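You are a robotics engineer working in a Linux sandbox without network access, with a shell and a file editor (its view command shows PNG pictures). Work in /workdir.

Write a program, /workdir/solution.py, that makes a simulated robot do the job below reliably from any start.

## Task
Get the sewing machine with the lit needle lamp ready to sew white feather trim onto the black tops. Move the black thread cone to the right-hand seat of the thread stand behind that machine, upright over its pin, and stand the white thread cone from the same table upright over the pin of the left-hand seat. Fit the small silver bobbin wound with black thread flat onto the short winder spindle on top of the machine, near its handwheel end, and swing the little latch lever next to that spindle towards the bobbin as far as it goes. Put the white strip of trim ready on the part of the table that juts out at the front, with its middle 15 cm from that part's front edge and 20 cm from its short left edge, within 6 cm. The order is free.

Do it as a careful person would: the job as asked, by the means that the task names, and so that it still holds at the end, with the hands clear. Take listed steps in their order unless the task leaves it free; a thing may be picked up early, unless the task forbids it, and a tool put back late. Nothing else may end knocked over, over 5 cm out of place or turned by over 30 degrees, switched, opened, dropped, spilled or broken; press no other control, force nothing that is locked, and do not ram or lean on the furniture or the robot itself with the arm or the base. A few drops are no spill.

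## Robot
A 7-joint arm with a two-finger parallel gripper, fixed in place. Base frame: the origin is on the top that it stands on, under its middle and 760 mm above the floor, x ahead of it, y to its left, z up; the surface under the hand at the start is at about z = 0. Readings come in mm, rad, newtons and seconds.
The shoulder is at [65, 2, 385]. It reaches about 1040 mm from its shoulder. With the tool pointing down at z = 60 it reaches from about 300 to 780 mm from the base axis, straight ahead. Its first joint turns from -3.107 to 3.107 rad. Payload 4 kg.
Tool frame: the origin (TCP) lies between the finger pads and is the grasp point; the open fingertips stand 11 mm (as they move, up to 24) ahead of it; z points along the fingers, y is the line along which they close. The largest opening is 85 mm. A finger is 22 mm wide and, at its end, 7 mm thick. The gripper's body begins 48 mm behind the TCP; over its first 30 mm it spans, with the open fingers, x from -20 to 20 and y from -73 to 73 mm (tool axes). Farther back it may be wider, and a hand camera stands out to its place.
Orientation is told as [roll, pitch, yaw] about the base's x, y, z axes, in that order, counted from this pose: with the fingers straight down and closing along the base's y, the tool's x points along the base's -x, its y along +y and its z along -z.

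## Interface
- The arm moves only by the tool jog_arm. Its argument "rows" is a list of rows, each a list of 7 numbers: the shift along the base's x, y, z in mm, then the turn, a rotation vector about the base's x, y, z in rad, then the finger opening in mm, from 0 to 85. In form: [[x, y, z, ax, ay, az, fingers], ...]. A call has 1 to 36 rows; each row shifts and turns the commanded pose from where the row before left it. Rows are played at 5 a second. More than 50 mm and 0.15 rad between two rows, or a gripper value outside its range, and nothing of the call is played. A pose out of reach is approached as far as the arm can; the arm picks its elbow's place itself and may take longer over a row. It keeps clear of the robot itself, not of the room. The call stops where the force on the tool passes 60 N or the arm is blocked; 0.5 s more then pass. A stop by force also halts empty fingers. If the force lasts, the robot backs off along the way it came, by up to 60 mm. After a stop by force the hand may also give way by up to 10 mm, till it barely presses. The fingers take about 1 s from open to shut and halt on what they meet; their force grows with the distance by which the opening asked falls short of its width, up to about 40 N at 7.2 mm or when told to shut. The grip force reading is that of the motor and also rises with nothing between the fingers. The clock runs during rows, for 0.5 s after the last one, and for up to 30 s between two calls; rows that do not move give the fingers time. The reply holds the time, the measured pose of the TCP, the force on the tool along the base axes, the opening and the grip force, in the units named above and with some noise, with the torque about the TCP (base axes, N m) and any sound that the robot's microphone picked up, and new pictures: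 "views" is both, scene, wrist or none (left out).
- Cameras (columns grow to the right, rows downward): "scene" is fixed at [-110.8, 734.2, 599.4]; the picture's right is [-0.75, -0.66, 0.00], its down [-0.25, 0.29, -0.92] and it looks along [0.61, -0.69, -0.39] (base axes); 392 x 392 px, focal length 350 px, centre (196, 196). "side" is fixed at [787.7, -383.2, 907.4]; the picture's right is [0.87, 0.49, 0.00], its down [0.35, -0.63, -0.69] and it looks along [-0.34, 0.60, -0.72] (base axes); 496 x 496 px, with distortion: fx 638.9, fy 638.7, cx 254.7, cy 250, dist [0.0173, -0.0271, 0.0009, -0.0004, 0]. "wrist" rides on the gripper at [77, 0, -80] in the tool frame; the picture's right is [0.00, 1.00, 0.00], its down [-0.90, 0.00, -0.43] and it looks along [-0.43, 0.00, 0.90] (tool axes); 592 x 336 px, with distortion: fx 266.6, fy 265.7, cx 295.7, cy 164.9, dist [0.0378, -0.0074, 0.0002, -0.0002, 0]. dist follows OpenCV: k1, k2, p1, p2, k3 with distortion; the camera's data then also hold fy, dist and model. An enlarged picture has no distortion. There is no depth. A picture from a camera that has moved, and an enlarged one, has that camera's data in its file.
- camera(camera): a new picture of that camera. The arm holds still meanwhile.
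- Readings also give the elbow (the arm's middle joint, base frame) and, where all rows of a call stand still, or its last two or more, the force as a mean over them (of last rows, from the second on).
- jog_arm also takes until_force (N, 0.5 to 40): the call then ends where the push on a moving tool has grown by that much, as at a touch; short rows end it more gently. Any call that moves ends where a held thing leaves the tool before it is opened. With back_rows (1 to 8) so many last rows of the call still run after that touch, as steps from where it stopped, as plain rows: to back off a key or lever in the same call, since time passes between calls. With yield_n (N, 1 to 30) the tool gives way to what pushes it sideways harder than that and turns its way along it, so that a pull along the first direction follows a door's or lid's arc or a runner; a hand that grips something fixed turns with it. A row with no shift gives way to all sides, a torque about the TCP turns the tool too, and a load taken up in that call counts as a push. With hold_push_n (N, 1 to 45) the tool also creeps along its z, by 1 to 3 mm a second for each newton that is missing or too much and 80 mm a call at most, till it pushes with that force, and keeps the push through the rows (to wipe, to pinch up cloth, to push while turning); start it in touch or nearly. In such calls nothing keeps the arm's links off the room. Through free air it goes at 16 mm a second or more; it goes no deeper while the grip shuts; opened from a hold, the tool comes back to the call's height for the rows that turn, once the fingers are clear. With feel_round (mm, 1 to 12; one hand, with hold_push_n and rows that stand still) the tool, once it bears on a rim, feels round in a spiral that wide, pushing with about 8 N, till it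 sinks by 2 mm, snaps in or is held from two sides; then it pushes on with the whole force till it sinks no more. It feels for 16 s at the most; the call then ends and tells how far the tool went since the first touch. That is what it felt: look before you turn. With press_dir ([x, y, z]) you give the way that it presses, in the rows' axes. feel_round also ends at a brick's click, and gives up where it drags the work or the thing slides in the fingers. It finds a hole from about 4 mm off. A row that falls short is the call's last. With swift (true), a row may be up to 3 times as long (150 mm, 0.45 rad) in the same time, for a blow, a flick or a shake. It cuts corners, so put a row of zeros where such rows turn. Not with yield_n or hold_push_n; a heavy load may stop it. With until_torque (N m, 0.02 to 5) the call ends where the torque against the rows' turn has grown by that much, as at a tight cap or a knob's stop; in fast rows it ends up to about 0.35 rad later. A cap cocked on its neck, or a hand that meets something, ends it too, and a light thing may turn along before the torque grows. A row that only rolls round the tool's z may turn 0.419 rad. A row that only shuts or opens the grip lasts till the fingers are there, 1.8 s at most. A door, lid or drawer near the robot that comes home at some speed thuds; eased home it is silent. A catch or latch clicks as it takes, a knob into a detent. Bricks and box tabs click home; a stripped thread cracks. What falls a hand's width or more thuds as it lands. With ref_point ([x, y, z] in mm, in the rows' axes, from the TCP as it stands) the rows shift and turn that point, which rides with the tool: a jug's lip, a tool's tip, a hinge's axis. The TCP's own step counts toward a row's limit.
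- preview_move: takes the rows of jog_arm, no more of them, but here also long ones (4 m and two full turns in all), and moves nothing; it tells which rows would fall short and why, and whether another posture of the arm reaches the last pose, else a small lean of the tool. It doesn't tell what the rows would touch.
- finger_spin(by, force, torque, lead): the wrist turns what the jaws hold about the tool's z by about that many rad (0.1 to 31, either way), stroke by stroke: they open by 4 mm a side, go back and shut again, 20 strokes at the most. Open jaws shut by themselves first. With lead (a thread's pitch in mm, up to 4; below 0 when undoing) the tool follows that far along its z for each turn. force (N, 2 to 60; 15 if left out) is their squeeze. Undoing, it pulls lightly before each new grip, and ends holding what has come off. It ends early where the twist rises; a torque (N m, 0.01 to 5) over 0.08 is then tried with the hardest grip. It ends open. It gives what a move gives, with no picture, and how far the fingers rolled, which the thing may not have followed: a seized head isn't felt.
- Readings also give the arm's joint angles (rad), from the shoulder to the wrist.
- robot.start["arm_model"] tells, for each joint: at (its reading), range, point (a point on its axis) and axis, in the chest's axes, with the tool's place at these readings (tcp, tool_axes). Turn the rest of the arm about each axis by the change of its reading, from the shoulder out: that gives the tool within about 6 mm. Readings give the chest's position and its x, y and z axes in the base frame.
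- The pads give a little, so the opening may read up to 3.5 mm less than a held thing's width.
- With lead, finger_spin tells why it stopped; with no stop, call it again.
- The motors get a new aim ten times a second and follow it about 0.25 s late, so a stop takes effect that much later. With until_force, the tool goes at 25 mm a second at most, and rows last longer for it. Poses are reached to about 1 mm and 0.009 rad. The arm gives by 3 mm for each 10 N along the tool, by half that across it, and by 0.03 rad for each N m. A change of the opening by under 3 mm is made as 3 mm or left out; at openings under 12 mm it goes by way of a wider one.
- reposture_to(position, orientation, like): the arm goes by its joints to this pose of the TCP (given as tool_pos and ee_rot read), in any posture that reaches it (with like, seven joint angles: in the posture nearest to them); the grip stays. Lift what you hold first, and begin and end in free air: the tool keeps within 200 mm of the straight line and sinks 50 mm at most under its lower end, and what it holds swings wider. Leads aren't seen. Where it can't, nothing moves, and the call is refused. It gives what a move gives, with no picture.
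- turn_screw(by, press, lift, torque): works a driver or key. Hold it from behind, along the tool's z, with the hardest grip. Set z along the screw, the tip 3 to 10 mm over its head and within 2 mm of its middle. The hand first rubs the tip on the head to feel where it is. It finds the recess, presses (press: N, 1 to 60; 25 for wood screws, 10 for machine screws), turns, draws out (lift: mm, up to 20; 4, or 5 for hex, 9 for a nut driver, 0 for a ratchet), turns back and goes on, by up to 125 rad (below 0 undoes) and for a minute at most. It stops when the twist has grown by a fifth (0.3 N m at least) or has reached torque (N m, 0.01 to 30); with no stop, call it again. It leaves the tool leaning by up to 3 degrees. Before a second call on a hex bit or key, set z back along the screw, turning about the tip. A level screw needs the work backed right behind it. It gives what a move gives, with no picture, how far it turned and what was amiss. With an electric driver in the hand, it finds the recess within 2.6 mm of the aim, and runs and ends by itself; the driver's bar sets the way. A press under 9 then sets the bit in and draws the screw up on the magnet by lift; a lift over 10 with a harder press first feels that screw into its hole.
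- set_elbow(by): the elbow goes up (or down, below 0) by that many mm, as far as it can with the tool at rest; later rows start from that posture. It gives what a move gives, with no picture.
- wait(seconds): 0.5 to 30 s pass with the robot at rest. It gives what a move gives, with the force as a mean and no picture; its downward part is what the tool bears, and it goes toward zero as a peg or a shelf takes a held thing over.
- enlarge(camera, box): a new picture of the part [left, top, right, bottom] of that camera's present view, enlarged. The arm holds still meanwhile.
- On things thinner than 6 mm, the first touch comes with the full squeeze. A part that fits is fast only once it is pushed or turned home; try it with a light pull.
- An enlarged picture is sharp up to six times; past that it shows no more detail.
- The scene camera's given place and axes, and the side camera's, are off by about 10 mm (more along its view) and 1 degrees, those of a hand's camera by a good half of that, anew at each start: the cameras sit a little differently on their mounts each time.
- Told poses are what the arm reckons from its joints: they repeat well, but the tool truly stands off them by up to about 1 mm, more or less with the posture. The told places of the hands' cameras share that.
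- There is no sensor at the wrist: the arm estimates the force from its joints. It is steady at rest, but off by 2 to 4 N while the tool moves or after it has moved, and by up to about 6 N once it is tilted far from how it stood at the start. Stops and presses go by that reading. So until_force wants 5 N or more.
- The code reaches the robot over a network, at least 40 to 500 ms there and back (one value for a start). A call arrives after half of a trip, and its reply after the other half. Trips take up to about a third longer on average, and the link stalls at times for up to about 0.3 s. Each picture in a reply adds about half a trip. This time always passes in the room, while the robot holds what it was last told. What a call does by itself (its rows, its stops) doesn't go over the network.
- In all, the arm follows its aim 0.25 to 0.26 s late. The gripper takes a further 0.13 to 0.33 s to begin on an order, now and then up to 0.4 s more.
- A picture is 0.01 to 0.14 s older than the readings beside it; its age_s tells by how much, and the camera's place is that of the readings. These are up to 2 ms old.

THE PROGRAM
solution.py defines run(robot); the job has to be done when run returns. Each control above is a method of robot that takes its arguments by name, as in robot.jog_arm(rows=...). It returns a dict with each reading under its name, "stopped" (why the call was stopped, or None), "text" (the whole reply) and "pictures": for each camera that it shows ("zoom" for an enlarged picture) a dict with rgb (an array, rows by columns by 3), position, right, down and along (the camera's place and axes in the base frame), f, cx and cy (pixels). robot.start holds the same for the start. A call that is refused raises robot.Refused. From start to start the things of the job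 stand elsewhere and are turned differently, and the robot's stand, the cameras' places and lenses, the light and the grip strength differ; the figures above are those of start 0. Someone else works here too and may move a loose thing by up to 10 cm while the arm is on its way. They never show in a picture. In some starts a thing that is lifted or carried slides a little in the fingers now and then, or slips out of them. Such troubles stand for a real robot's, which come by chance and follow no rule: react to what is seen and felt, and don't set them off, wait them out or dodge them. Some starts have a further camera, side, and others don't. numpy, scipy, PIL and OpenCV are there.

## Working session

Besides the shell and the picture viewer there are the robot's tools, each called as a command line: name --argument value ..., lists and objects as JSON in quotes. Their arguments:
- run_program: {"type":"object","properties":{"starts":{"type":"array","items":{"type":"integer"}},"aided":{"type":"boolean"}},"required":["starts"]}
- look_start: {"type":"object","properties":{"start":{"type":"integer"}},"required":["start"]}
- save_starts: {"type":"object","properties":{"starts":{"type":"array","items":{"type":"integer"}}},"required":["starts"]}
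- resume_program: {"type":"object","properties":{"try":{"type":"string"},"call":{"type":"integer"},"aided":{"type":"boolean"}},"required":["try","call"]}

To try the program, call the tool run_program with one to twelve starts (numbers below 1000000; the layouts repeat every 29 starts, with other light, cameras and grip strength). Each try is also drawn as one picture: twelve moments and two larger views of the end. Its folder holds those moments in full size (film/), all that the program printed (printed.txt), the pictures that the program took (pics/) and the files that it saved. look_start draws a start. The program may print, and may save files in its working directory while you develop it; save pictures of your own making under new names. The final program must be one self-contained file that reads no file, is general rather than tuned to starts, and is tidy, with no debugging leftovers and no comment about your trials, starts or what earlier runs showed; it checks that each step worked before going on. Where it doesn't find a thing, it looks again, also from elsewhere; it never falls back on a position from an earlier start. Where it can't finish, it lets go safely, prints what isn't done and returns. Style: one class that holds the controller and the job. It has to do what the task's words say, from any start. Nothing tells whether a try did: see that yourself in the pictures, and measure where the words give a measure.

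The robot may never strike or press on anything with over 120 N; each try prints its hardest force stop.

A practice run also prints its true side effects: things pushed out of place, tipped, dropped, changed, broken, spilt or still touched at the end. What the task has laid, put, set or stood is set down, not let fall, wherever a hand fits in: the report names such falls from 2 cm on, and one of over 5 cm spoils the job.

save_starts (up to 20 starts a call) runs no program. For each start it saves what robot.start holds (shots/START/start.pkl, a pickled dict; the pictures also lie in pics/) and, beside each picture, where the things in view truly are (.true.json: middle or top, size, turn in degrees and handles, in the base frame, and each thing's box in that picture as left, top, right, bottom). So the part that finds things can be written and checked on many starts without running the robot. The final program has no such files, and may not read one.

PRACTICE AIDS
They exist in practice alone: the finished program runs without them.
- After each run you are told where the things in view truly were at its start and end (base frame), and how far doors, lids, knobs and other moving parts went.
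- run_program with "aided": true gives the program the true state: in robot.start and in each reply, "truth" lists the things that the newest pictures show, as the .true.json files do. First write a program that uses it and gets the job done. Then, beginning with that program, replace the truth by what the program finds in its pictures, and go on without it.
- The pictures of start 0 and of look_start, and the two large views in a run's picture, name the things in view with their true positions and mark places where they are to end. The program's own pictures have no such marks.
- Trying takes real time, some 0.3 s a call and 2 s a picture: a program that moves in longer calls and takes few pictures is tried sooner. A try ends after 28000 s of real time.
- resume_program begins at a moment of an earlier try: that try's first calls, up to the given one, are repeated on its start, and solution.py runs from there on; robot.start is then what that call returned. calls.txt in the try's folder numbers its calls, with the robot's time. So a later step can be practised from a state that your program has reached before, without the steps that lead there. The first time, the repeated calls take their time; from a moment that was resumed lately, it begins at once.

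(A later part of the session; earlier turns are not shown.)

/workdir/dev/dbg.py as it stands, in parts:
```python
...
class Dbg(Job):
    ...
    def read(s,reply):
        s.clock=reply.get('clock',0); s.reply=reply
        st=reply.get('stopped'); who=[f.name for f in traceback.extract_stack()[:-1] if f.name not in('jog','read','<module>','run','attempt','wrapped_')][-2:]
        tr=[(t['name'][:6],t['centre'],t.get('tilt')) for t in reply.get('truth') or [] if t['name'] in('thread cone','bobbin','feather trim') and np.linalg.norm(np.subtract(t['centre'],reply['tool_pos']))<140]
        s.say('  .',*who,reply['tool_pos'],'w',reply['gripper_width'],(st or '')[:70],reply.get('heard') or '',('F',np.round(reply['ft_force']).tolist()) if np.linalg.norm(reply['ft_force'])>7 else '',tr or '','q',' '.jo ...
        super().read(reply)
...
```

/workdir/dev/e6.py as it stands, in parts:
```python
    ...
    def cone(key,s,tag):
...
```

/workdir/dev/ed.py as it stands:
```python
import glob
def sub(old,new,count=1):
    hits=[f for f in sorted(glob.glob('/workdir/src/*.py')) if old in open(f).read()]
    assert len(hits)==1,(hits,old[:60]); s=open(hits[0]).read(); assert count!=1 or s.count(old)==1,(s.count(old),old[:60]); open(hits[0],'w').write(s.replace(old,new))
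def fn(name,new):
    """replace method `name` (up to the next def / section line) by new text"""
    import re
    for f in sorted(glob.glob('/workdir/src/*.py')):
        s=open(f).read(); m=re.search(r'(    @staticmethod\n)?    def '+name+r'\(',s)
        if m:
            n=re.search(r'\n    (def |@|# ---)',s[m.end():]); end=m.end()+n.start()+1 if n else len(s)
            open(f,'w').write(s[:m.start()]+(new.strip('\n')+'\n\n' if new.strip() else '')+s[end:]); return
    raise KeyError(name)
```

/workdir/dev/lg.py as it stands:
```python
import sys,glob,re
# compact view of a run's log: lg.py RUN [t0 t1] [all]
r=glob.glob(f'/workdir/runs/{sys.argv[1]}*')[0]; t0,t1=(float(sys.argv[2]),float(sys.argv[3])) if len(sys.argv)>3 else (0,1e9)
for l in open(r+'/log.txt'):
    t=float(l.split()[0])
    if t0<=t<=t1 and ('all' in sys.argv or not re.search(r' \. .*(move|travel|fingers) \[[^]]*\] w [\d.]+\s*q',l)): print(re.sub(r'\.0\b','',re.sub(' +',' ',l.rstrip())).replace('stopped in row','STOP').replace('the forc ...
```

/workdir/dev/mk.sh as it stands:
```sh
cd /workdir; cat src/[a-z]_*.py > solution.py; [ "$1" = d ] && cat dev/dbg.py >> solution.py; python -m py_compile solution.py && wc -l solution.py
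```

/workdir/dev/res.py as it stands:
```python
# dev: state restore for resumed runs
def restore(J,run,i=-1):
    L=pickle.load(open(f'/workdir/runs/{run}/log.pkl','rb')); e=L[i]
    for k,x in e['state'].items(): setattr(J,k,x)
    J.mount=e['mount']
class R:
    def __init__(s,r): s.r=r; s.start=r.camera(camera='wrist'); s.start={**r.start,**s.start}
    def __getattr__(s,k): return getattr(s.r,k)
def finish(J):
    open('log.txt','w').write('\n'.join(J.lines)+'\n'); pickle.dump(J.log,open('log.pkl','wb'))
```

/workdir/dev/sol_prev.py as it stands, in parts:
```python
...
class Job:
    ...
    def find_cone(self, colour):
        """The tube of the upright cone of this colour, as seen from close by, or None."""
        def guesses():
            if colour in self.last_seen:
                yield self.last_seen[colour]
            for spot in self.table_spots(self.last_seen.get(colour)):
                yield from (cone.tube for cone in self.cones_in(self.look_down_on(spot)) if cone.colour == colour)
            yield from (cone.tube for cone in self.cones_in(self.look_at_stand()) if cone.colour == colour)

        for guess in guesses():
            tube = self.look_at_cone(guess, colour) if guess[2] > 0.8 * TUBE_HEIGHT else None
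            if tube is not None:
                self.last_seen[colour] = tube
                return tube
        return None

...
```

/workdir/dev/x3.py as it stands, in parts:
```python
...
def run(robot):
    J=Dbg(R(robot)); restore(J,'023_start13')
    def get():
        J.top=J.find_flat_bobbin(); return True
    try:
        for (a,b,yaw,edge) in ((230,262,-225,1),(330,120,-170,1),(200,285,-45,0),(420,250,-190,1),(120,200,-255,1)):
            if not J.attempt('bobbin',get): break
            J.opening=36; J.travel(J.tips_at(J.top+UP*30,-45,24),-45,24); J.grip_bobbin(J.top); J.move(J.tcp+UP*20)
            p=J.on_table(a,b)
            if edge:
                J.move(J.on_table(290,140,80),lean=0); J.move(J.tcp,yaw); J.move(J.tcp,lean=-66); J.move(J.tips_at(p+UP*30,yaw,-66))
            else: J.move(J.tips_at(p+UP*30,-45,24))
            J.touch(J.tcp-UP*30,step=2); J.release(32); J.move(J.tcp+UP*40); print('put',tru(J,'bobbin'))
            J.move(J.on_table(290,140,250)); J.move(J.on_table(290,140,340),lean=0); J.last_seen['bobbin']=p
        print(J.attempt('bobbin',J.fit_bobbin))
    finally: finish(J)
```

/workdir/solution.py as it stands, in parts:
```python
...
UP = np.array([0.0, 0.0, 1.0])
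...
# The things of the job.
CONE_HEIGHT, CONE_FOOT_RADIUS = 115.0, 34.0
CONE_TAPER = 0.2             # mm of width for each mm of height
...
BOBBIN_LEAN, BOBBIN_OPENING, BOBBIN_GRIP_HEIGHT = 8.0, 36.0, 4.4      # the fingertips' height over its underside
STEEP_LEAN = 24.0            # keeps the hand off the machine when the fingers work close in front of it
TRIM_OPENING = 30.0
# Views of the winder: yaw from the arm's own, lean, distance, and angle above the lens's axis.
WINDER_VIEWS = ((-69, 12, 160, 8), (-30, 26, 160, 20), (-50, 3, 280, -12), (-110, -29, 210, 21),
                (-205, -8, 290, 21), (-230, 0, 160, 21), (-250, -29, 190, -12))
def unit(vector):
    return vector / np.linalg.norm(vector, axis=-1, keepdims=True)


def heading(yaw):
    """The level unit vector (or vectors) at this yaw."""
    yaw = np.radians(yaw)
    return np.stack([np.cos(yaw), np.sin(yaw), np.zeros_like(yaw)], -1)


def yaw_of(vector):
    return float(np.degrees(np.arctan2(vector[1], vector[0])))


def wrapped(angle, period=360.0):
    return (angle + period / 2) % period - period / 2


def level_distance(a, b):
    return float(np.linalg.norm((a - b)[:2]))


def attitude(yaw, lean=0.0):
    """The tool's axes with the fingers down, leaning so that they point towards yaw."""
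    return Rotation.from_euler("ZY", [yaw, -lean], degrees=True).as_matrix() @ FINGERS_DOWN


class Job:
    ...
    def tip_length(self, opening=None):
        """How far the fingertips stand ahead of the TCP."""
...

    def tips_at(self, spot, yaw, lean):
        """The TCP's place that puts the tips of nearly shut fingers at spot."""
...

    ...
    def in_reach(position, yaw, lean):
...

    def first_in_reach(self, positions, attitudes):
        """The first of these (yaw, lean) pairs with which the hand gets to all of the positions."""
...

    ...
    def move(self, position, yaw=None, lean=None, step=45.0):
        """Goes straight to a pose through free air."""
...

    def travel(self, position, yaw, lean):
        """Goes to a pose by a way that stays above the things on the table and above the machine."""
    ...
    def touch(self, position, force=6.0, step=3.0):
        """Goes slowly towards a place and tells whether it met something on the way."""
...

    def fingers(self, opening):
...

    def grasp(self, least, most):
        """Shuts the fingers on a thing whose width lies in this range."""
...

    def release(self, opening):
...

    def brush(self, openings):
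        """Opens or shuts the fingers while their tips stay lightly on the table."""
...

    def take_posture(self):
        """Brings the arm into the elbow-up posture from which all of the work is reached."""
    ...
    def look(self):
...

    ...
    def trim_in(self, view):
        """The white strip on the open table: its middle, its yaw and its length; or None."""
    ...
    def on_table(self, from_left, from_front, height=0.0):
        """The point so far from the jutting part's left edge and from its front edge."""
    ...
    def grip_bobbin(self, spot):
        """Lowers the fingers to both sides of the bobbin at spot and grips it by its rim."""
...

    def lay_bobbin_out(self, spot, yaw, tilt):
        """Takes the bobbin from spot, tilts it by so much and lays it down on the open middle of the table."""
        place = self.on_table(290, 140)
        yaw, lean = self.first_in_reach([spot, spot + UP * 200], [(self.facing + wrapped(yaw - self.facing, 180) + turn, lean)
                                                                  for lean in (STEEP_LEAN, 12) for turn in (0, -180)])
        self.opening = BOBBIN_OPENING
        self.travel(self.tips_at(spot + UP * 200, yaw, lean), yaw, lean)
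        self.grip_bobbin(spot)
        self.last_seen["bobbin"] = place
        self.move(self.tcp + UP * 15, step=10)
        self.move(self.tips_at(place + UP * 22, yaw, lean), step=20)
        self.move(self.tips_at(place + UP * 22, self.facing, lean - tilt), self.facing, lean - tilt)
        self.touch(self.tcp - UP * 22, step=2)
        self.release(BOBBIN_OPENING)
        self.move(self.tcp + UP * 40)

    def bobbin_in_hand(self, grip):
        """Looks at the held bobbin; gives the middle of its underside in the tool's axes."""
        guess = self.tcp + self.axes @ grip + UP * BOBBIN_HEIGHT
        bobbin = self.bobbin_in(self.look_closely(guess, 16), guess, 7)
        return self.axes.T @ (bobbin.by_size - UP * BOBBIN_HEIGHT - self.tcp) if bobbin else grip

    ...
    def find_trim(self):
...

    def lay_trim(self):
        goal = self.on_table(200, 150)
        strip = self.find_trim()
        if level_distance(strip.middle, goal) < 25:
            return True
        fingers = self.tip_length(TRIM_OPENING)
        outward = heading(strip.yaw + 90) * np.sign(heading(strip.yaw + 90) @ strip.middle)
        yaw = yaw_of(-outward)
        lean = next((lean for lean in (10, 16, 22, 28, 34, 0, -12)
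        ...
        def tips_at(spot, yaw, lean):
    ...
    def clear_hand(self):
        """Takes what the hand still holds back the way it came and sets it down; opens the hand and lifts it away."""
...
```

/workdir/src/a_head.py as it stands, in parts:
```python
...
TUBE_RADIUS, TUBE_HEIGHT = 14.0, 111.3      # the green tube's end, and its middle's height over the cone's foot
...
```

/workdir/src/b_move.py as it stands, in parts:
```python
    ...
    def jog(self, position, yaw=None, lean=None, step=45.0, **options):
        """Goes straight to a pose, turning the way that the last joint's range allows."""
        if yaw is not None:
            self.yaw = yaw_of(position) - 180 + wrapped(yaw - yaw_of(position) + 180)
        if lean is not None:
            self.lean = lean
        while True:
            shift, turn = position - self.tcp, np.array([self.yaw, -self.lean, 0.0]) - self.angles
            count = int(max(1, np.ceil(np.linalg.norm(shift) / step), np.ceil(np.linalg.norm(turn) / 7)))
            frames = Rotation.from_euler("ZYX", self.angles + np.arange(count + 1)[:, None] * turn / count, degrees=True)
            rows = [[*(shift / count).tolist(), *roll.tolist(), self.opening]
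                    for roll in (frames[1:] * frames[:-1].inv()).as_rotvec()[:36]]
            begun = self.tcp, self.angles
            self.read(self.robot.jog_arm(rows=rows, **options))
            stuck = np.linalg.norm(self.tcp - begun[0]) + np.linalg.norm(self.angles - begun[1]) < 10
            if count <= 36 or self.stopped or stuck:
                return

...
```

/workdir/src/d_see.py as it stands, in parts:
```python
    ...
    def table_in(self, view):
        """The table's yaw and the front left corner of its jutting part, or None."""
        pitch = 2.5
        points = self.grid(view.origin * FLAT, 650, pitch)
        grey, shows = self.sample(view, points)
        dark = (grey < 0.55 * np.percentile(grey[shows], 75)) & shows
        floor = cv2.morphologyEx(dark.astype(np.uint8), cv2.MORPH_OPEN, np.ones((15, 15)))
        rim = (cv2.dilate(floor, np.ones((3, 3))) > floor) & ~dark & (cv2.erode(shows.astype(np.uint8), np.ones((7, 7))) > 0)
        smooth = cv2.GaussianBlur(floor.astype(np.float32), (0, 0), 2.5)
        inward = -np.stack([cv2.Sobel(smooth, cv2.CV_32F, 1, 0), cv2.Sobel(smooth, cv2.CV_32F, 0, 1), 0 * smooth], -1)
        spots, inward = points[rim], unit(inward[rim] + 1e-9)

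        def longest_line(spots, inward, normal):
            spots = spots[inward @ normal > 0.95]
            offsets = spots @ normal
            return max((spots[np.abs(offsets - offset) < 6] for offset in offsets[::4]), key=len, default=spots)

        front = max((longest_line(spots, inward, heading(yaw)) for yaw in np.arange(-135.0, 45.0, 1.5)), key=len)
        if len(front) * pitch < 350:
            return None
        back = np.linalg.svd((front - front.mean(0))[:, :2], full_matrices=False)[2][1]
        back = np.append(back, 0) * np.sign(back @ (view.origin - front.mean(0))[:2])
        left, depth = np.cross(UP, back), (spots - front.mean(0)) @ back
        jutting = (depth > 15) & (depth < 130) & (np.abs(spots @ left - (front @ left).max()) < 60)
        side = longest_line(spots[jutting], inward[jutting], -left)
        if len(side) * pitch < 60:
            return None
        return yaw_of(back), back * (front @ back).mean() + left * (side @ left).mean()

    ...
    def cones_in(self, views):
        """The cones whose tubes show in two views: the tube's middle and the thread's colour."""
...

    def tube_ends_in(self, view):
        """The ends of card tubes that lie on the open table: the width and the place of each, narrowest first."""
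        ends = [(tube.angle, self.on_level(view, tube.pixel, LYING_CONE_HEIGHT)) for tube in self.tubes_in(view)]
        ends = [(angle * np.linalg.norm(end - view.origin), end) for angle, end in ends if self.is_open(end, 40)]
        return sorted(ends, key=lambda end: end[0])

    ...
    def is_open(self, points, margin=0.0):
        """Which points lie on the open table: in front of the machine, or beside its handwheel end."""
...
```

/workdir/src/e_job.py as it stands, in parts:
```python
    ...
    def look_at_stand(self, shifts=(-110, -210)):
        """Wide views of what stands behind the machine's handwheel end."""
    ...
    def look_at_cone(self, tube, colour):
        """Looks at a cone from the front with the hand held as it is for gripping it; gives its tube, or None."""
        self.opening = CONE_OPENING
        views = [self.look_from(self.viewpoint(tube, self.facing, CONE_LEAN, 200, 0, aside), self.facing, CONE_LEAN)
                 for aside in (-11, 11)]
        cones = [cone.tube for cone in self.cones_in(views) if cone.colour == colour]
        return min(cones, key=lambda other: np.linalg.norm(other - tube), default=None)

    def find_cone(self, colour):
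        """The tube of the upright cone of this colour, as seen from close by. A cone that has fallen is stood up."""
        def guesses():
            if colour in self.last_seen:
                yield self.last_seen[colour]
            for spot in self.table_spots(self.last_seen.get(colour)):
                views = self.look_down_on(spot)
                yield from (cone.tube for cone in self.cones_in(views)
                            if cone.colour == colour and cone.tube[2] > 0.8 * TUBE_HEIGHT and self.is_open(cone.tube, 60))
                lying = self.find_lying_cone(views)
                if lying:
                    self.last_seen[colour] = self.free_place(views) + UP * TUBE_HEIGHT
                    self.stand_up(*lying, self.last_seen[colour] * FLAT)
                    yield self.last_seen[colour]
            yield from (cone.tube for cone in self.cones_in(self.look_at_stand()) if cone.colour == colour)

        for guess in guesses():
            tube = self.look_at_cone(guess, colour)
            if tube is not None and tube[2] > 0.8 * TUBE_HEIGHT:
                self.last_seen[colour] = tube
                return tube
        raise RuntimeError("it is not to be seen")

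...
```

resume_program --try "023_start13" --call 84 --aided true

```text
start 13: the program crashed; ended at 262 s after 71 calls; force stops 0; side effects: none; picture: runs/030_start13/film.png
truly, at the start (base frame, mm): thread cone middle [760.0, 67.0, 318.0], turned -135.0 degrees; thread stand second seat top [619.0, -32.0, 260.0], turned -135.0 degrees; thread cone middle [407.0, 343.0, 58.0], turned 3.0 degrees; thread stand first seat top [760.0, 67.0, 260.0], turned -135.0 degrees; bobbin middle [493.0, 391.0, 5.0], turned 124.0 degrees; winder spindle top [682.0, 308.0, 226.0], turned -135.0 degrees; bobbin winder latch middle [664.0, 283.0, 233.0], turned to 0.0 degrees (shut 0.0, open 26.0); feather trim middle [247.0, 177.0, 1.0], its own corners [[149.0, 257.0, 1.0], [332.0, 82.0, 2.0], [350.0, 106.0, 1.0], [172.0, 276.0, 1.0]], 100% lying open; sewing table front strip top [170.0, 156.0, 0.0], turned -135.0 degrees
truly, at the end (base frame, mm): thread cone middle [618.0, -31.0, 318.0], turned -125.0 degrees; thread stand second seat top [619.0, -32.0, 260.0], turned -135.0 degrees; thread cone middle [762.0, 66.0, 318.0], turned 3.0 degrees; thread stand first seat top [760.0, 67.0, 260.0], turned -135.0 degrees; bobbin middle [591.0, 445.0, 5.0], turned 127.0 degrees; winder spindle top [682.0, 308.0, 226.0], turned -135.0 degrees; bobbin winder latch middle [664.0, 283.0, 233.0], turned to 0.0 degrees (shut 0.0, open 26.0); feather trim middle [247.0, 177.0, 1.0], its own corners [[149.0, 257.0, 1.0], [332.0, 82.0, 2.0], [350.0, 106.0, 1.0], [172.0, 276.0, 1.0]], 100% lying open; sewing table front strip top [170.0, 156.0, 0.0], turned -135.0 degrees; reverse lever middle [588.0, 332.0, 56.0], turned to -0.0 degrees (shut 0.0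, open 24.0); stitch length dial middle [617.0, 331.0, 98.0], turned to 0.0 degrees (shut -90.0, open 90.0); power switch middle [596.0, 312.0, 176.0], turned to 14.0 degrees (shut -14.0, open 14.0); needle lamp button middle [621.0, 335.0, 176.0], slid to -0.0 (shut 0.0, open 3.0); sew button middle [641.0, 356.0, 176.0], slid to -0.0 (shut 0.0, open 3.0); handwheel middle [582.0, 207.0, 150.0], turned to 0.0 degrees (shut 0.0, open 360.0); feather trim middle [402.0, 136.0, 1.0], its own corners [[480.0, 240.0, 1.0], [298.0, 57.0, 1.0], [317.0, 35.0, 1.0], [503.0, 220.0, 1.0]], 100% lying open
truly, parts that move: bobbin winder latch turns from 0 (shut) to 26 (open) degrees: 0 at the start, 0 to 0 on the way, 0 at the end; power switch turns from -14 (shut) to 14 (open) degrees: 14 at the start, 14 to 14 on the way, 14 at the end; needle lamp button slides from 0 (shut) to 3 (open) mm: -0 at the start, -0 to -0 on the way, -0 at the end; sew button slides from 0 (shut) to 3 (open) mm: -0 at the start, -0 to -0 on the way, -0 at the end; winder spindle turns from 0 (shut) to 360 (open) degrees: 0 at the start, 0 to 0 on the way, 0 at the end; stitch length dial turns from -90 (shut) to 90 (open) degrees: 0 at the start, 0 to 0 on the way, 0 at the end; handwheel turns from 0 (shut) to 360 (open) degrees: 0 at the start, 0 to 0 on the way, 0 at the end; reverse lever turns from 0 (shut) to 24 (open) degrees: -0 at the start, -0 to -0 on the way, -0 at the end
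put [([546.0, 340.0, 10.0], 90)]
  lay out [547. 336.  10.] 131 50
    -> [([419.0, 385.0, 5.0], 0)]
Traceback (most recent call last):
  File "solution.py", line 1113, in run
    J.move(J.on_table(290,140,80),lean=0); J.move(J.tcp,yaw); J.move(J.tcp,lean=-66); J.move(J.tips_at(p+UP*30,yaw,-66))
                                                                                      ~~~~~~^^^^^^^^^^^^^^^^^^^^^^^^^^^^
  File "solution.py", line 174, in move
    self.jog(position, yaw, lean, step)
    ~~~~~~~~^^^^^^^^^^^^^^^^^^^^^^^^^^^
  File "solution.py", line 167, in jog
    self.read(self.robot.jog_arm(rows=rows, **options))
    ~~~~~~~~~^^^^^^^^^^^^^^^^^^^^^^^^^^^^^^^^^^^^^^^^^^
  File "solution.py", line 1067, in read
    super().read(reply)
    ~~~~~~~~~~~~^^^^^^^
  File "solution.py", line 123, in read
    raise RuntimeError("it slipped out of the fingers")
RuntimeError: it slipped out of the fingers
```

```bash
cd /workdir; python dev/lg.py 030 180 270 all | grep -v "PIC\|= " | cut -c1-170 | sed 's/ q .*//' | tail -30
```

```text
 183.1 . _run_code move [417.8, 384.9, 340.3] w 32.5
 185.1 . _run_code take_posture [389.8, 240.2, 520.8] w 32.5
 194.1 . _run_code take_posture [390.6, 239.7, 518.8] w 32.5
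 196.1 . travel move [560.2, 327, 401.1] w 85.2
 200.6 . travel move [558.6, 334.7, 400.7] w 85.2
 203.6 . lay_bobbin_out travel [541.3, 344.2, 340] w 36.4
 205 . travel move [540, 343.7, 231.3] w 36.4
 213 . grip_bobbin touch [539.8, 343.6, 87.5] w 36.4 [('bobbin', [546, 340, 10], 90)]
 216.8 . grip_bobbin touch [539.7, 343.2, 27] w 36.4 [('bobbin', [546, 340, 10], 90)]
 217.8 . grip_bobbin touch [540.9, 343.5, 28.8] w 36.4 [('bobbin', [546, 340, 10], 90)]
 219.6 . grasp fingers [540.8, 343.4, 28.6] w 19.2 [('bobbin', [545, 339, 10], 90)]
 220.8 . lay_bobbin_out move [540.3, 343.9, 43.6] w 19.2 [('bobbin', [545, 339, 25], 90)]
 222.9 . lay_bobbin_out move [412.4, 392, 43.2] w 19.2 [('bobbin', [417, 387, 25], 90)]
 225.5 . lay_bobbin_out move [425, 377.3, 43.1] w 19.2 [('bobbin', [418, 385, 26], 40)]
 228.6 . lay_bobbin_out touch [425.2, 377.5, 26.9] w 19.2 STOP 11: force [('bobbin', [418, 385, 10], 40)]
 230.2 . release fingers [425.3, 377.6, 26.8] w 36.4 [('bobbin', [419, 385, 5], 0)]
 231.9 . lay_bobbin_out move [424.6, 377.7, 65.3] w 36.4 [('bobbin', [419, 385, 5], 0)]
 234.1 . look_from travel [424.7, 377.1, 340.8] w 85.2
 235.4 . travel move [431.6, 371, 399.7] w 85.2
 239.2 . travel move [430.6, 370.1, 399.7] w 85.2
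 242.1 . _run_code travel [412.9, 390.6, 340.7] w 35.6
 244.3 . travel move [414.1, 391.4, 61.2] w 35.6 [('bobbin', [419, 385, 5], 0)]
 247.6 . grip_bobbin touch [412.9, 390.2, 28] w 35.6 [('bobbin', [419, 385, 5], 0)]
 248.6 . grip_bobbin touch [412.9, 390.2, 27.9] w 35.6 [('bobbin', [419, 385, 5], 0)]
 250.4 . grasp fingers [412.9, 391.3, 28.1] w 19.2 [('bobbin', [419, 385, 5], 0)]
 251.4 . _run_code move [412.7, 391, 47.4] w 19.2 [('bobbin', [419, 385, 24], 0)]
 253.1 . _run_code move [418.5, 384.3, 80.3] w 19.2 [('bobbin', [417, 385, 56], 24)]
 257.5 . _run_code move [418.5, 384.3, 81.1] w 19.2 [('bobbin', [420, 385, 56], 24)]
 261 . _run_code move [418.2, 384.7, 81] w 14.8 [('bobbin', [466, 392, 22], 95)]
 261.8 . _run_code move [412.6, 382.7, 76.8] w 0 STOP 1: the held thing left the tool; the commanded pose is
```

```bash
cd /workdir; python - <<'E'
s=open('dev/x3.py').read()
s=s.replace("(230,262,-225,1),(330,120,-170,1),(200,285,-45,0),(420,250,-190,1),(120,200,-255,1)","(200,290,-45,0),(330,120,-170,1),(120,200,-255,1),(300,240,-150,1)")
s=s.replace("J.travel(J.tips_at(J.top+UP*30,-45,24),-45,24)","l=16 if edge else 24; J.travel(J.tips_at(J.top+UP*30,-45,l),-45,l)").replace("-66","-74").replace("290,140,80)","290,140,60)")
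open('dev/x3.py','w').write(s)
E
cat src/[a-z]_*.py dev/dbg.py dev/res.py dev/x3.py > solution.py
```

```text
(no output)
```

resume_program --try "023_start13" --call 84 --aided true

```text
start 13: the program ran to its end; ended at 393 s after 166 calls; force stops 0; side effects: none; picture: runs/031_start13/film.png
truly, at the start (base frame, mm): thread cone middle [760.0, 67.0, 318.0], turned -135.0 degrees; thread stand second seat top [619.0, -32.0, 260.0], turned -135.0 degrees; thread cone middle [407.0, 343.0, 58.0], turned 3.0 degrees; thread stand first seat top [760.0, 67.0, 260.0], turned -135.0 degrees; bobbin middle [493.0, 391.0, 5.0], turned 124.0 degrees; winder spindle top [682.0, 308.0, 226.0], turned -135.0 degrees; bobbin winder latch middle [664.0, 283.0, 233.0], turned to 0.0 degrees (shut 0.0, open 26.0); feather trim middle [247.0, 177.0, 1.0], its own corners [[149.0, 257.0, 1.0], [332.0, 82.0, 2.0], [350.0, 106.0, 1.0], [172.0, 276.0, 1.0]], 100% lying open; sewing table front strip top [170.0, 156.0, 0.0], turned -135.0 degrees
truly, at the end (base frame, mm): thread cone middle [618.0, -31.0, 318.0], turned -125.0 degrees; thread stand second seat top [619.0, -32.0, 260.0], turned -135.0 degrees; thread cone middle [762.0, 66.0, 318.0], turned 3.0 degrees; thread stand first seat top [760.0, 67.0, 260.0], turned -135.0 degrees; bobbin middle [582.0, 349.0, 6.0], turned 97.0 degrees; winder spindle top [682.0, 308.0, 226.0], turned -135.0 degrees; bobbin winder latch middle [664.0, 283.0, 233.0], turned to 0.0 degrees (shut 0.0, open 26.0); feather trim middle [247.0, 177.0, 1.0], its own corners [[149.0, 257.0, 1.0], [332.0, 82.0, 2.0], [350.0, 106.0, 1.0], [172.0, 276.0, 1.0]], 100% lying open; sewing table front strip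 top [170.0, 156.0, 0.0], turned -135.0 degrees; power switch middle [596.0, 312.0, 176.0], turned to 14.0 degrees (shut -14.0, open 14.0); needle lamp button middle [621.0, 335.0, 176.0], slid to -0.0 (shut 0.0, open 3.0); stitch length dial middle [617.0, 331.0, 98.0], turned to 0.0 degrees (shut -90.0, open 90.0); sew button middle [641.0, 356.0, 176.0], slid to -0.0 (shut 0.0, open 3.0); reverse lever middle [588.0, 332.0, 56.0], turned to -0.0 degrees (shut 0.0, open 24.0); winder spindle middle [682.0, 308.0, 225.0], turned to 0.0 degrees (shut 0.0, open 360.0); handwheel middle [582.0, 207.0, 150.0], turned to 0.0 degrees (shut 0.0, open 360.0)
truly, parts that move: bobbin winder latch turns from 0 (shut) to 26 (open) degrees: 0 at the start, 0 to 0 on the way, 0 at the end; power switch turns from -14 (shut) to 14 (open) degrees: 14 at the start, 14 to 14 on the way, 14 at the end; needle lamp button slides from 0 (shut) to 3 (open) mm: -0 at the start, -0 to -0 on the way, -0 at the end; sew button slides from 0 (shut) to 3 (open) mm: -0 at the start, -0 to -0 on the way, -0 at the end; winder spindle turns from 0 (shut) to 360 (open) degrees: 0 at the start, 0 to 0 on the way, 0 at the end; stitch length dial turns from -90 (shut) to 90 (open) degrees: 0 at the start, 0 to 0 on the way, 0 at the end; handwheel turns from 0 (shut) to 360 (open) degrees: 0 at the start, 0 to 0 on the way, 0 at the end; reverse lever turns from 0 (shut) to 24 (open) degrees: -0 at the start, -0 to 21.8 on the way, -0 at the end
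put [([582.0, 349.0, 6.0], 10)]
  lay out [584. 348.   9.] -45 0
bobbin: the fingers met something on the way down
  lay out [584. 348.   9.] -45 0
bobbin: the fingers met something on the way down
  lay out [584. 348.   9.] -45 0
bobbin: the fingers met something on the way down
  lay out [584. 348.   9.] -45 0
bobbin: the fingers met something on the way down
  lay out [584. 348.   9.] -45 0
bobbin: the fingers met something on the way down
  lay out [584. 348.   9.] -45 0
bobbin: the fingers met something on the way down
  lay out [584. 348.   9.] -45 0
bobbin: the fingers met something on the way down
  lay out [584. 348.   9.] -45 0
bobbin: the fingers met something on the way down
False
```

```bash
cd /workdir/dev; python - <<'E'
from ed import *
fn('lay_bobbin_out','''
    def lay_bobbin_out(self, spot, yaw, tilt):
        """Takes the bobbin from spot, tilts it by so much and lays it down on the open middle of the table."""
        place = self.on_table(290, 140)
        yaw = self.facing + wrapped(yaw - self.facing, 180)
        yaw, lean = self.first_in_reach([spot, spot + UP * 150], itertools.product((yaw, yaw - 180), (STEEP_LEAN, 12)))
        self.opening = BOBBIN_OPENING
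        self.travel(spot - attitude(yaw, lean)[:, 2] * 170, yaw, lean)
        self.grip_bobbin(spot + heading(yaw) * 4)
        self.last_seen["bobbin"] = place
        self.move(self.tcp + UP * 10, step=10)
        self.move(self.tips_at(place + UP * 22, yaw, lean), step=20)
        self.move(self.tips_at(place + UP * 22, self.facing, lean - tilt), self.facing, lean - tilt)
        self.touch(self.tcp - UP * 22, step=2)
        self.release(BOBBIN_OPENING)
        self.move(self.tcp + UP * 40)
''')
sub("STEEP_LEAN = 24.0 ","STEEP_LEAN = 27.0 ")
E
cd ..; sed -i 's/(200,290,-45,0)/(200,284,-45,0)/' dev/x3.py; cat src/[a-z]_*.py dev/dbg.py dev/res.py dev/x3.py > solution.py
```

```text
(no output)
```

resume_program --try "023_start13" --call 84 --aided true

```text
start 13: the program crashed; ended at 298 s after 93 calls; force stops 0; side effects: bobbin black is still touched; picture: runs/032_start13/film.png
truly, at the start (base frame, mm): thread cone middle [760.0, 67.0, 318.0], turned -135.0 degrees; thread stand second seat top [619.0, -32.0, 260.0], turned -135.0 degrees; thread cone middle [407.0, 343.0, 58.0], turned 3.0 degrees; thread stand first seat top [760.0, 67.0, 260.0], turned -135.0 degrees; bobbin middle [493.0, 391.0, 5.0], turned 124.0 degrees; winder spindle top [682.0, 308.0, 226.0], turned -135.0 degrees; bobbin winder latch middle [664.0, 283.0, 233.0], turned to 0.0 degrees (shut 0.0, open 26.0); feather trim middle [247.0, 177.0, 1.0], its own corners [[149.0, 257.0, 1.0], [332.0, 82.0, 2.0], [350.0, 106.0, 1.0], [172.0, 276.0, 1.0]], 100% lying open; sewing table front strip top [170.0, 156.0, 0.0], turned -135.0 degrees
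truly, at the end (base frame, mm): thread cone middle [618.0, -31.0, 318.0], turned -125.0 degrees; thread stand second seat top [619.0, -32.0, 260.0], turned -135.0 degrees; thread cone middle [762.0, 66.0, 318.0], turned 3.0 degrees; thread stand first seat top [760.0, 67.0, 260.0], turned -135.0 degrees; bobbin middle [425.0, 364.0, 50.0], turned 13.0 degrees; winder spindle top [682.0, 308.0, 226.0], turned -135.0 degrees; bobbin winder latch middle [664.0, 283.0, 233.0], turned to 0.0 degrees (shut 0.0, open 26.0); feather trim middle [247.0, 177.0, 1.0], its own corners [[149.0, 257.0, 1.0], [332.0, 82.0, 2.0], [350.0, 106.0, 1.0], [172.0, 276.0, 1.0]], 100% lying open; sewing table front strip top [170.0, 156.0, 0.0], turned -135.0 degrees; reverse lever middle [588.0, 332.0, 56.0], turned to -0.0 degrees (shut 0.0, open 24.0); stitch length dial middle [617.0, 331.0, 98.0], turned to 0.0 degrees (shut -90.0, open 90.0); power switch middle [596.0, 312.0, 176.0], turned to 14.0 degrees (shut -14.0, open 14.0); needle lamp button middle [621.0, 335.0, 176.0], slid to -0.0 (shut 0.0, open 3.0); sew button middle [641.0, 356.0, 176.0], slid to -0.0 (shut 0.0, open 3.0); feather trim middle [402.0, 136.0, 1.0], its own corners [[480.0, 240.0, 1.0], [298.0, 57.0, 1.0], [317.0, 35.0, 1.0], [503.0, 220.0, 1.0]], 100% lying open; handwheel middle [582.0, 207.0, 150.0], turned to 0.0 degrees (shut 0.0, open 360.0)
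truly, parts that move: bobbin winder latch turns from 0 (shut) to 26 (open) degrees: 0 at the start, 0 to 0 on the way, 0 at the end; power switch turns from -14 (shut) to 14 (open) degrees: 14 at the start, 14 to 14 on the way, 14 at the end; needle lamp button slides from 0 (shut) to 3 (open) mm: -0 at the start, -0 to -0 on the way, -0 at the end; sew button slides from 0 (shut) to 3 (open) mm: -0 at the start, -0 to -0 on the way, -0 at the end; winder spindle turns from 0 (shut) to 360 (open) degrees: 0 at the start, 0 to 0 on the way, 0 at the end; stitch length dial turns from -90 (shut) to 90 (open) degrees: 0 at the start, 0 to 0 on the way, 0 at the end; handwheel turns from 0 (shut) to 360 (open) degrees: 0 at the start, 0 to 0 on the way, 0 at the end; reverse lever turns from 0 (shut) to 24 (open) degrees: -0 at the start, -0 to -0 on the way, -0 at the end
put [([583.0, 348.0, 6.0], 11)]
  lay out [584. 347.   9.] -45 0
    -> [([414.0, 389.0, 5.0], 0)]
put [([354.0, 367.0, 5.0], 180)]
Traceback (most recent call last):
  File "solution.py", line 1113, in run
    J.move(J.on_table(290,140,60),lean=0); J.move(J.tcp,yaw); J.move(J.tcp,lean=-74); J.move(J.tips_at(p+UP*30,yaw,-74))
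                                                                                      ~~~~~~^^^^^^^^^^^^^^^^^^^^^^^^^^^^
  File "solution.py", line 176, in move
    raise RuntimeError(f"the hand did not get to {np.round(position)} ({self.stopped or 'out of reach'})")
RuntimeError: the hand did not get to [575. 485.  37.] (out of reach)
```

```bash
cd /workdir; ls runs/023_start18 runs/018_start2 | tr '\n' ' '; for s in 18 14; do python dev/lg.py 023_start$s 0 1000 all | grep -A7 "fit_bobbin touch" | cut -c1-170 | sed 's/ q .*//' | head -9; done; python dev/lg.py 018_start2 0 1000 all | grep -A5 "fit_bobbin touch" | cut -c1-170 | sed 's/ q .*//' | head
```

```text
runs/018_start2: calls.txt film film.png log.pkl log.txt pics printed.txt solution.py  runs/023_start18: calls.txt film film.png log.pkl log.txt pics printed.txt solution.py  171.5 . fit_bobbin touch [679.8, 311.5, 265.1] w 20.5 STOP 8: forcee [('bobbin', [682, 309, 242], 0)]
 184.7 . _run_code fit_bobbin [679.1, 311.7, 253] w 19.6 STOP 5: it sank and bears again, or is held from two sides; [('bobbin', [682, 308, 231], 0)]
 186.2 . release fingers [679.3, 312.2, 252.8] w 28.3 [('bobbin', [682, 308, 231], 0)]
 187.2 . fit_bobbin move [678.4, 311.8, 302.8] w 28.8 [('bobbin', [682, 308, 231], 0)]
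 188.1 . travel move [687, 303, 308.2] w 28.8 [('bobbin', [682, 308, 231], 0)]
 188.1 PIC 38 bobbin_is_fitted
 188.1 = bobbin_is_fitted True
 189.8 . find_latch travel [686.9, 302.5, 338.5] w 85.1 [('bobbin', [682, 308, 231], 0)]
 212.5 . fit_bobbin touch [643.8, 276.5, 265] w 20.4 STOP 8: forcee [('bobbin', [646, 273, 242], 1)]
 218.1 . _run_code fit_bobbin [644.5, 274.3, 253.5] w 19.6 STOP 5: it sank and bears again, or is held from two sides; [('bobbin', [647, 272, 231], 0)]
 219.6 . release fingers [645.1, 274.6, 253.4] w 28.4 [('bobbin', [647, 272, 231], 0)]
 220.9 . fit_bobbin move [644.8, 274.9, 303.4] w 28.8 [('bobbin', [647, 272, 231], 0)]
 221.9 . travel move [650.3, 268.7, 308.6] w 28.8 [('bobbin', [647, 272, 231], 0)]
 221.9 PIC 57 bobbin_is_fitted
 221.9 = bobbin_is_fitted True
 223.7 . find_latch travel [650.8, 268.6, 340] w 85.2 [('bobbin', [647, 272, 231], 0)]
 187.6 . fit_bobbin touch [645.2, 269.5, 262.9] w 20.7 STOP 7: forcee [('bobbin', [647, 272, 241], 0)]
 195.8 . _run_code fit_bobbin [643.9, 268.1, 251.6] w 19.5 STOP 5: it sank and bears again, or is held from two sides; [('bobbin', [647, 272, 231], 0)]
 197.3 . release fingers [643.9, 268.1, 251.6] w 31.5 [('bobbin', [647, 272, 231], 0)]
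 198.4 . fit_bobbin move [643.7, 267.5, 301.5] w 31.5 [('bobbin', [647, 272, 231], 0)]
 199.2 . travel move [651.6, 275.2, 309.1] w 31.5 [('bobbin', [647, 272, 231], 0)]
 199.2 PIC 39 bobbin_is_fitted
```

```bash
cd /workdir; for r in runs/02[123]_*; do echo -n "${r:5} "; python dev/lg.py ${r:5} 0 1000 all | grep -B3 -A1 "fit_bobbin touch" | grep "in_hand \[\|touch\|_run_code fit_bobbin" | sed 's/ q .*//; s/STOP.*\[(/[(/; s/fit_bobbin//; s/bobbin_in_hand//; s/_run_code/FEEL/; s/.bobbin.,//' | tr -d '\n' | cut -c1-220; echo; done; tail -1 runs/018_start2/calls.txt; echo "def run(robot): pass" > solution.py
```

```text
021_start2  176.5 =  [2.11, -1.08, 25.48] 180.7 .  touch [646.6, 272.4, 253.8] w 19.5 [( [647, 272, 231], 1)]

021_start41  180.8 =  [2.21, -0.59, 25.97] 184.5 .  touch [611.2, 236.5, 264.7] w 19.2 [( [613, 236, 242], 0)] 190.4 . FEEL  [609.9, 238.1, 253.6] w 19.2 [( [612, 238, 231], 0)]

021_start6  241.3 =  [1.24, -0.87, 25.99] 246.1 .  touch [681.3, 310.2, 253.7] w 19.1 [( [683, 308, 231], 1)]

022_start10  186 =  [2.56, -0.55, 26.38] 191.2 .  touch [646.7, 273.7, 254] w 20.8 [( [647, 272, 231], 0)]

022_start11  146.8 =  [1.86, -0.17, 25.57] 150.3 .  touch [681.6, 308.6, 263.6] w 20.1 [( [683, 308, 241], 0)] 158 . FEEL  [680.7, 308.1, 252.7] w 19.2 [( [682, 307, 231], 1)]

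022_start13  177.1 =  [1.06, 0.96, 25.23] 180.8 .  touch [681, 309, 263.7] w 19.6 [( [683, 307, 241], 5)] 189.1 . FEEL  [679.7, 308.8, 252.8] w 19.2 [( [682, 307, 231], 0)]

022_start14 
022_start15  146.5 =  [2.52, -0.13, 26.6] 149.5 .  touch [645.9, 273.1, 265.4] w 20.8 [( [648, 271, 242], 0)] 155.2 . FEEL  [644.4, 274.9, 254.5] w 20.8 [( [647, 273, 231], 0)]

022_start16  164.2 =  [2.42, -1.04, 26.92] 167.8 .  touch [647.7, 272.5, 265.5] w 20.9 [( [649, 272, 242], 0)] 185.2 . FEEL  [649.6, 275.1, 265.4] w 20.9 ('F', [-6, 2, 9]) [( [651, 274, 242], 0)] 186.2 =  [2.15, -0.46, 27.52] 189.7 

022_start8  244.3 =  [1.78, 0.36, 26.2] 249.3 .  touch [645.4, 275.2, 254.8] w 19.1 [( [647, 272, 231], 1)]

022_start9  160.6 =  [1.22, -1.51, 25.53] 164.2 .  touch [646, 274.3, 265.2] w 19.6 [( [648, 272, 242], 1)] 170.6 . FEEL  [645.2, 275.5, 254] w 19.6 [( [647, 273, 231], 0)]

023_start13  160.1 =  [-0.36, 1.65, 27.63] 163.8 .  touch [680.2, 309.3, 264.5] w 19.6 [( [682, 308, 242], 0)] 170.7 . FEEL  [680.9, 309.5, 252.7] w 19.2 [( [682, 308, 231], 0)]

023_start14  208.9 =  [-0.28, -0.64, 28.91] 212.5 .  touch [643.8, 276.5, 265] w 20.4 [( [646, 273, 242], 1)] 218.1 . FEEL  [644.5, 274.3, 253.5] w 19.6 [( [647, 272, 231], 0)]

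023_start17  155.1 =  [0.69, -0.67, 28.22] 158.8 .  touch [644.3, 275.8, 265.3] w 20.5 [( [647, 273, 242], 0)] 163.4 . FEEL  [644, 275, 254.2] w 19.8 [( [647, 272, 231], 3)]

023_start18  167.9 =  [-0.11, -1.08, 29.27] 171.5 .  touch [679.8, 311.5, 265.1] w 20.5 [( [682, 309, 242], 0)] 184.7 . FEEL  [679.1, 311.7, 253] w 19.6 [( [682, 308, 231], 0)]

023_start19  159.2 =  [1.35, -0.69, 28.38] 163.5 .  touch [644.8, 275.3, 254.1] w 19.5 [( [647, 273, 231], 0)]

023_start8  227.2 =  [1.72, 0.51, 27] 232.9 .  touch [645.5, 275.4, 254.1] w 19.1 [( [647, 273, 231], 0)]

166 282.4 s camera
```

resume_program --try "018_start2" --call 166 --aided true

```text
start 2: the program ran to its end; ended at 282 s after 0 calls; force stops 0; side effects: sewer winder spindle was changed; picture: runs/033_start2/film.png
truly, at the start (base frame, mm): thread cone middle [725.0, 32.0, 318.0], turned -135.0 degrees; thread stand second seat top [583.0, -67.0, 260.0], turned -135.0 degrees; thread cone middle [335.0, 345.0, 58.0], turned -144.0 degrees; thread stand first seat top [725.0, 32.0, 260.0], turned -135.0 degrees; bobbin middle [469.0, 345.0, 5.0], turned 52.0 degrees; winder spindle top [647.0, 272.0, 226.0], turned -135.0 degrees; bobbin winder latch middle [629.0, 248.0, 233.0], turned to 0.0 degrees (shut 0.0, open 26.0); feather trim middle [212.0, 141.0, 1.0], its own corners [[114.0, 222.0, 1.0], [296.0, 46.0, 2.0], [315.0, 70.0, 1.0], [137.0, 241.0, 1.0]], 100% lying open; sewing table front strip top [134.0, 120.0, 0.0], turned -135.0 degrees; power switch middle [561.0, 277.0, 176.0], turned to 14.0 degrees (shut -14.0, open 14.0); winder spindle middle [647.0, 272.0, 225.0], turned to 0.0 degrees (shut 0.0, open 360.0); handwheel middle [547.0, 172.0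, 150.0], turned to 0.0 degrees (shut 0.0, open 360.0); needle lamp button middle [585.0, 300.0, 176.0], slid to -0.0 (shut 0.0, open 3.0); sew button middle [606.0, 321.0, 176.0], slid to -0.0 (shut 0.0, open 3.0); stitch length dial middle [582.0, 295.0, 98.0], turned to 0.0 degrees (shut -90.0, open 90.0)
truly, at the end (base frame, mm): thread cone middle [583.0, -69.0, 318.0], turned -135.0 degrees; thread stand second seat top [583.0, -67.0, 260.0], turned -135.0 degrees; thread cone middle [727.0, 29.0, 318.0], turned -146.0 degrees; thread stand first seat top [725.0, 32.0, 260.0], turned -135.0 degrees; bobbin middle [647.0, 272.0, 231.0], turned 159.0 degrees; winder spindle top [647.0, 272.0, 226.0], turned -135.0 degrees; bobbin winder latch middle [635.0, 251.0, 233.0], turned to 26.0 degrees (shut 0.0, open 26.0); feather trim middle [448.0, 414.0, 1.0], its own corners [[372.0, 313.0, 1.0], [537.0, 503.0, 1.0], [511.0, 520.0, 1.0], [352.0, 336.0, 1.0]], 100% lying open; sewing table front strip top [134.0, 120.0, 0.0], turned -135.0 degrees; sew button middle [606.0, 321.0, 176.0], slid to -0.0 (shut 0.0, open 3.0); needle lamp button middle [585.0, 300.0, 176.0], slid to -0.0 (shut 0.0, open 3.0); winder spindle middle [647.0, 272.0, 225.0], turned to 10.0 degrees (shut 0.0, open 360.0); power switch middle [561.0, 277.0, 176.0], turned to 14.0 degrees (shut -14.0, open 14.0); pre-tension knob middle [760.0, 462.0, 188.0], turned to 90.0 degrees (shut 0.0, open 180.0); stitch length dial middle [582.0, 295.0, 98.0], turned to 0.0 degrees (shut -90.0, open 90.0); handwheel middle [547.0, 172.0, 150.0], turned to 0.0 degrees (shut 0.0, open 360.0)
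truly, parts that move: bobbin winder latch turns from 0 (shut) to 26 (open) degrees: 0 at the start, 0 to 26 on the way, 26 at the end; power switch turns from -14 (shut) to 14 (open) degrees: 14 at the start, 14 to 14 on the way, 14 at the end; winder spindle turns from 0 (shut) to 360 (open) degrees: 0 at the start, -3.8 to 10 on the way, 10 at the end; handwheel turns from 0 (shut) to 360 (open) degrees: 0 at the start, 0 to 0 on the way, 0 at the end; needle lamp button slides from 0 (shut) to 3 (open) mm: -0 at the start, -0 to -0 on the way, -0 at the end; sew button slides from 0 (shut) to 3 (open) mm: -0 at the start, -0 to -0 on the way, -0 at the end; stitch length dial turns from -90 (shut) to 90 (open) degrees: 0 at the start, 0 to 0 on the way, 0 at the end; pre-tension knob turns from 0 (shut) to 180 (open) degrees: 90 at the start, 90 to 90 on the way, 90 at the end
```

```bash
cd /workdir/dev; python - <<'E'
from ed import *
fn('lay_trim','''
    def pinch_trim(self, strip):
        """Pinches a fold up in the strip's middle, the fingers closing along it and leaning towards the robot."""
        across = heading(strip.yaw + 90)
        yaw = yaw_of(-across * np.sign(across @ strip.middle))
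        lean = next((lean for lean in (10, 16, 22, 28, 34, 0, -12)
                     if self.in_reach(self.tips_at(strip.middle, yaw, lean), yaw, lean - 4)), 22)
        self.travel(self.tips_at(strip.middle + UP * 150, yaw, lean), yaw, lean)
        self.move(self.tips_at(strip.middle + UP * 45, yaw, lean))
        seen = self.trim_in(self.look())
        if not seen or level_distance(seen.middle, strip.middle) > 40:
            raise RuntimeError("it is no longer where it was")
        self.fingers(TRIM_OPENING)
        self.move(self.tips_at(seen.middle + UP * 18, yaw, lean))
        if not self.touch(self.tips_at(seen.middle - UP * 5, yaw, lean), step=2):
            raise RuntimeError("the fingers did not come down on it")
        self.brush((TRIM_OPENING, 20, 10, 0, 0))
        self.grasp(0.8, 15)

    def lay_trim(self):
        """Draws the trim over the table to its place, and turns it to lie along the front edge."""
        goal, halfway = self.on_table(*TRIM_PLACE), self.on_table(TRIM_PLACE[0] + 100, TRIM_PLACE[1])
        strip = self.find_trim()
        if level_distance(strip.middle, goal) < TRIM_TOLERANCE:
            return True
        self.pinch_trim(strip)
        self.move(self.tcp + UP * 8)
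        height = UP * (self.tcp + self.axes[:, 2] * self.tip_length())[2]
        self.move(self.tcp + unit(halfway - strip.middle) * 60 - self.back * 20, step=15)
        self.move(self.tips_at(halfway + height, self.yaw, 0), lean=0, step=15)
        self.move(self.tips_at(goal + height, self.facing, 0), self.facing, step=15)
        self.touch(self.tcp - UP * 20, step=2)
        self.held = None
        self.brush((0, 15, 30, 45, 45))
        self.last_seen["trim"] = goal
        self.move(self.tcp + UP * 60)
        return level_distance(self.find_trim().middle, goal) < TRIM_TOLERANCE
''')
sub("TRIM_OPENING = 30.0\n","""TRIM_OPENING = 30.0
TRIM_PLACE, TRIM_TOLERANCE = (200.0, 150.0), 30.0      # from the jutting part's left edge and from its front edge
""")
sub("CONE_HEIGHT, CONE_FOOT_RADIUS = 115.0, 34.0","CONE_HEIGHT = 115.0")
fn('attempt','''
    def attempt(self, name, step, tries=5):
        """Runs a step until it reports success; each new try begins with an empty hand and a fresh look."""
        for _ in range(tries):
            try:
                if abs(self.joints[2]) > 0.9 or abs(self.joints[4]) > 1.6:
                    self.take_posture()
                if step():
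                    return True
                print(f"{name}: not yet as it should be")
            except (RuntimeError, ValueError, self.robot.Refused) as trouble:
                print(f"{name}: {trouble}")
                self.clear_hand()
        return False
''')
E
cd ..; sh dev/mk.sh; awk 'length>120 {print FILENAME": "FNR": "length}' src/*.py; python - <<'E'
import re
s=open('/workdir/solution.py').read()
for n in sorted(set(re.findall(r'\b[A-Z][A-Z_]{2,}\b',s))):
    if len(re.findall(r'\b'+n+r'\b',s))<2: print('unused',n)
for n in re.findall(r'def (\w+)',s):
    if len(re.findall(r'\b'+n+r'\b',s))<2: print('unused fn',n)
E
python -m pyflakes solution.py 2>&1 | head
```

```text
1050 solution.py
src/b_move.py: 80: 121
src/d_see.py: 10: 125
src/e_job.py: 114: 122
unused BORDER_REPLICATE
unused CHAIN_APPROX_NONE
unused MORPH_ELLIPSE
unused RETR_EXTERNAL
unused ZYX
unused fn __init__
python3.13: No module named pyflakes
```

```bash
cd /workdir/dev; python - <<'E'
from ed import *
sub('''            frames = Rotation.from_euler("ZYX", self.angles + np.arange(count + 1)[:, None] * turn / count, degrees=True)
''','''            frames = Rotation.from_euler("ZYX", np.linspace(self.angles, self.angles + turn, count + 1), degrees=True)
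''')
sub('''        rim = (cv2.dilate(floor, np.ones((3, 3))) > floor) & ~dark & (cv2.erode(shows.astype(np.uint8), np.ones((7, 7))) > 0)
''','''        inside = cv2.erode(shows.astype(np.uint8), np.ones((7, 7))) > 0
        rim = (cv2.dilate(floor, np.ones((3, 3))) > floor) & ~dark & inside
''')
sub('''                yield from (cone.tube for cone in self.cones_in(views)
                            if cone.colour == colour and cone.tube[2] > 0.8 * TUBE_HEIGHT and self.is_open(cone.tube, 60))
''','''                yield from (tube for tube in self.upright_cones_in(views, colour) if self.is_open(tube, 60))
''')
sub('''            yield from (cone.tube for cone in self.cones_in(self.look_at_stand()) if cone.colour == colour)
''','''            yield from (tube for tube in self.upright_cones_in(self.look_at_stand(), colour)
                        if tube[2] > 2 * TUBE_HEIGHT)
''')
sub('''            if tube is not None and tube[2] > 0.8 * TUBE_HEIGHT:
''','''            if tube is not None:
''')
sub('''        cones = [cone.tube for cone in self.cones_in(views) if cone.colour == colour]
        return min(cones, key=lambda other: np.linalg.norm(other - tube), default=None)
''','''        return min(self.upright_cones_in(views, colour), key=lambda other: np.linalg.norm(other - tube), default=None)
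''')
sub('''    def tube_ends_in(self, view):''','''    def upright_cones_in(self, views, colour):
        """The tubes of the cones of this colour that stand on the table or higher."""
        return [cone.tube for cone in self.cones_in(views)
                if cone.colour == colour and cone.tube[2] > 0.8 * TUBE_HEIGHT]

    def tube_ends_in(self, view):''')
E
cd ..; sh dev/mk.sh d; awk 'length>120 {print FILENAME": "FNR": "length}' src/*.py
```

```text
1092 solution.py
```

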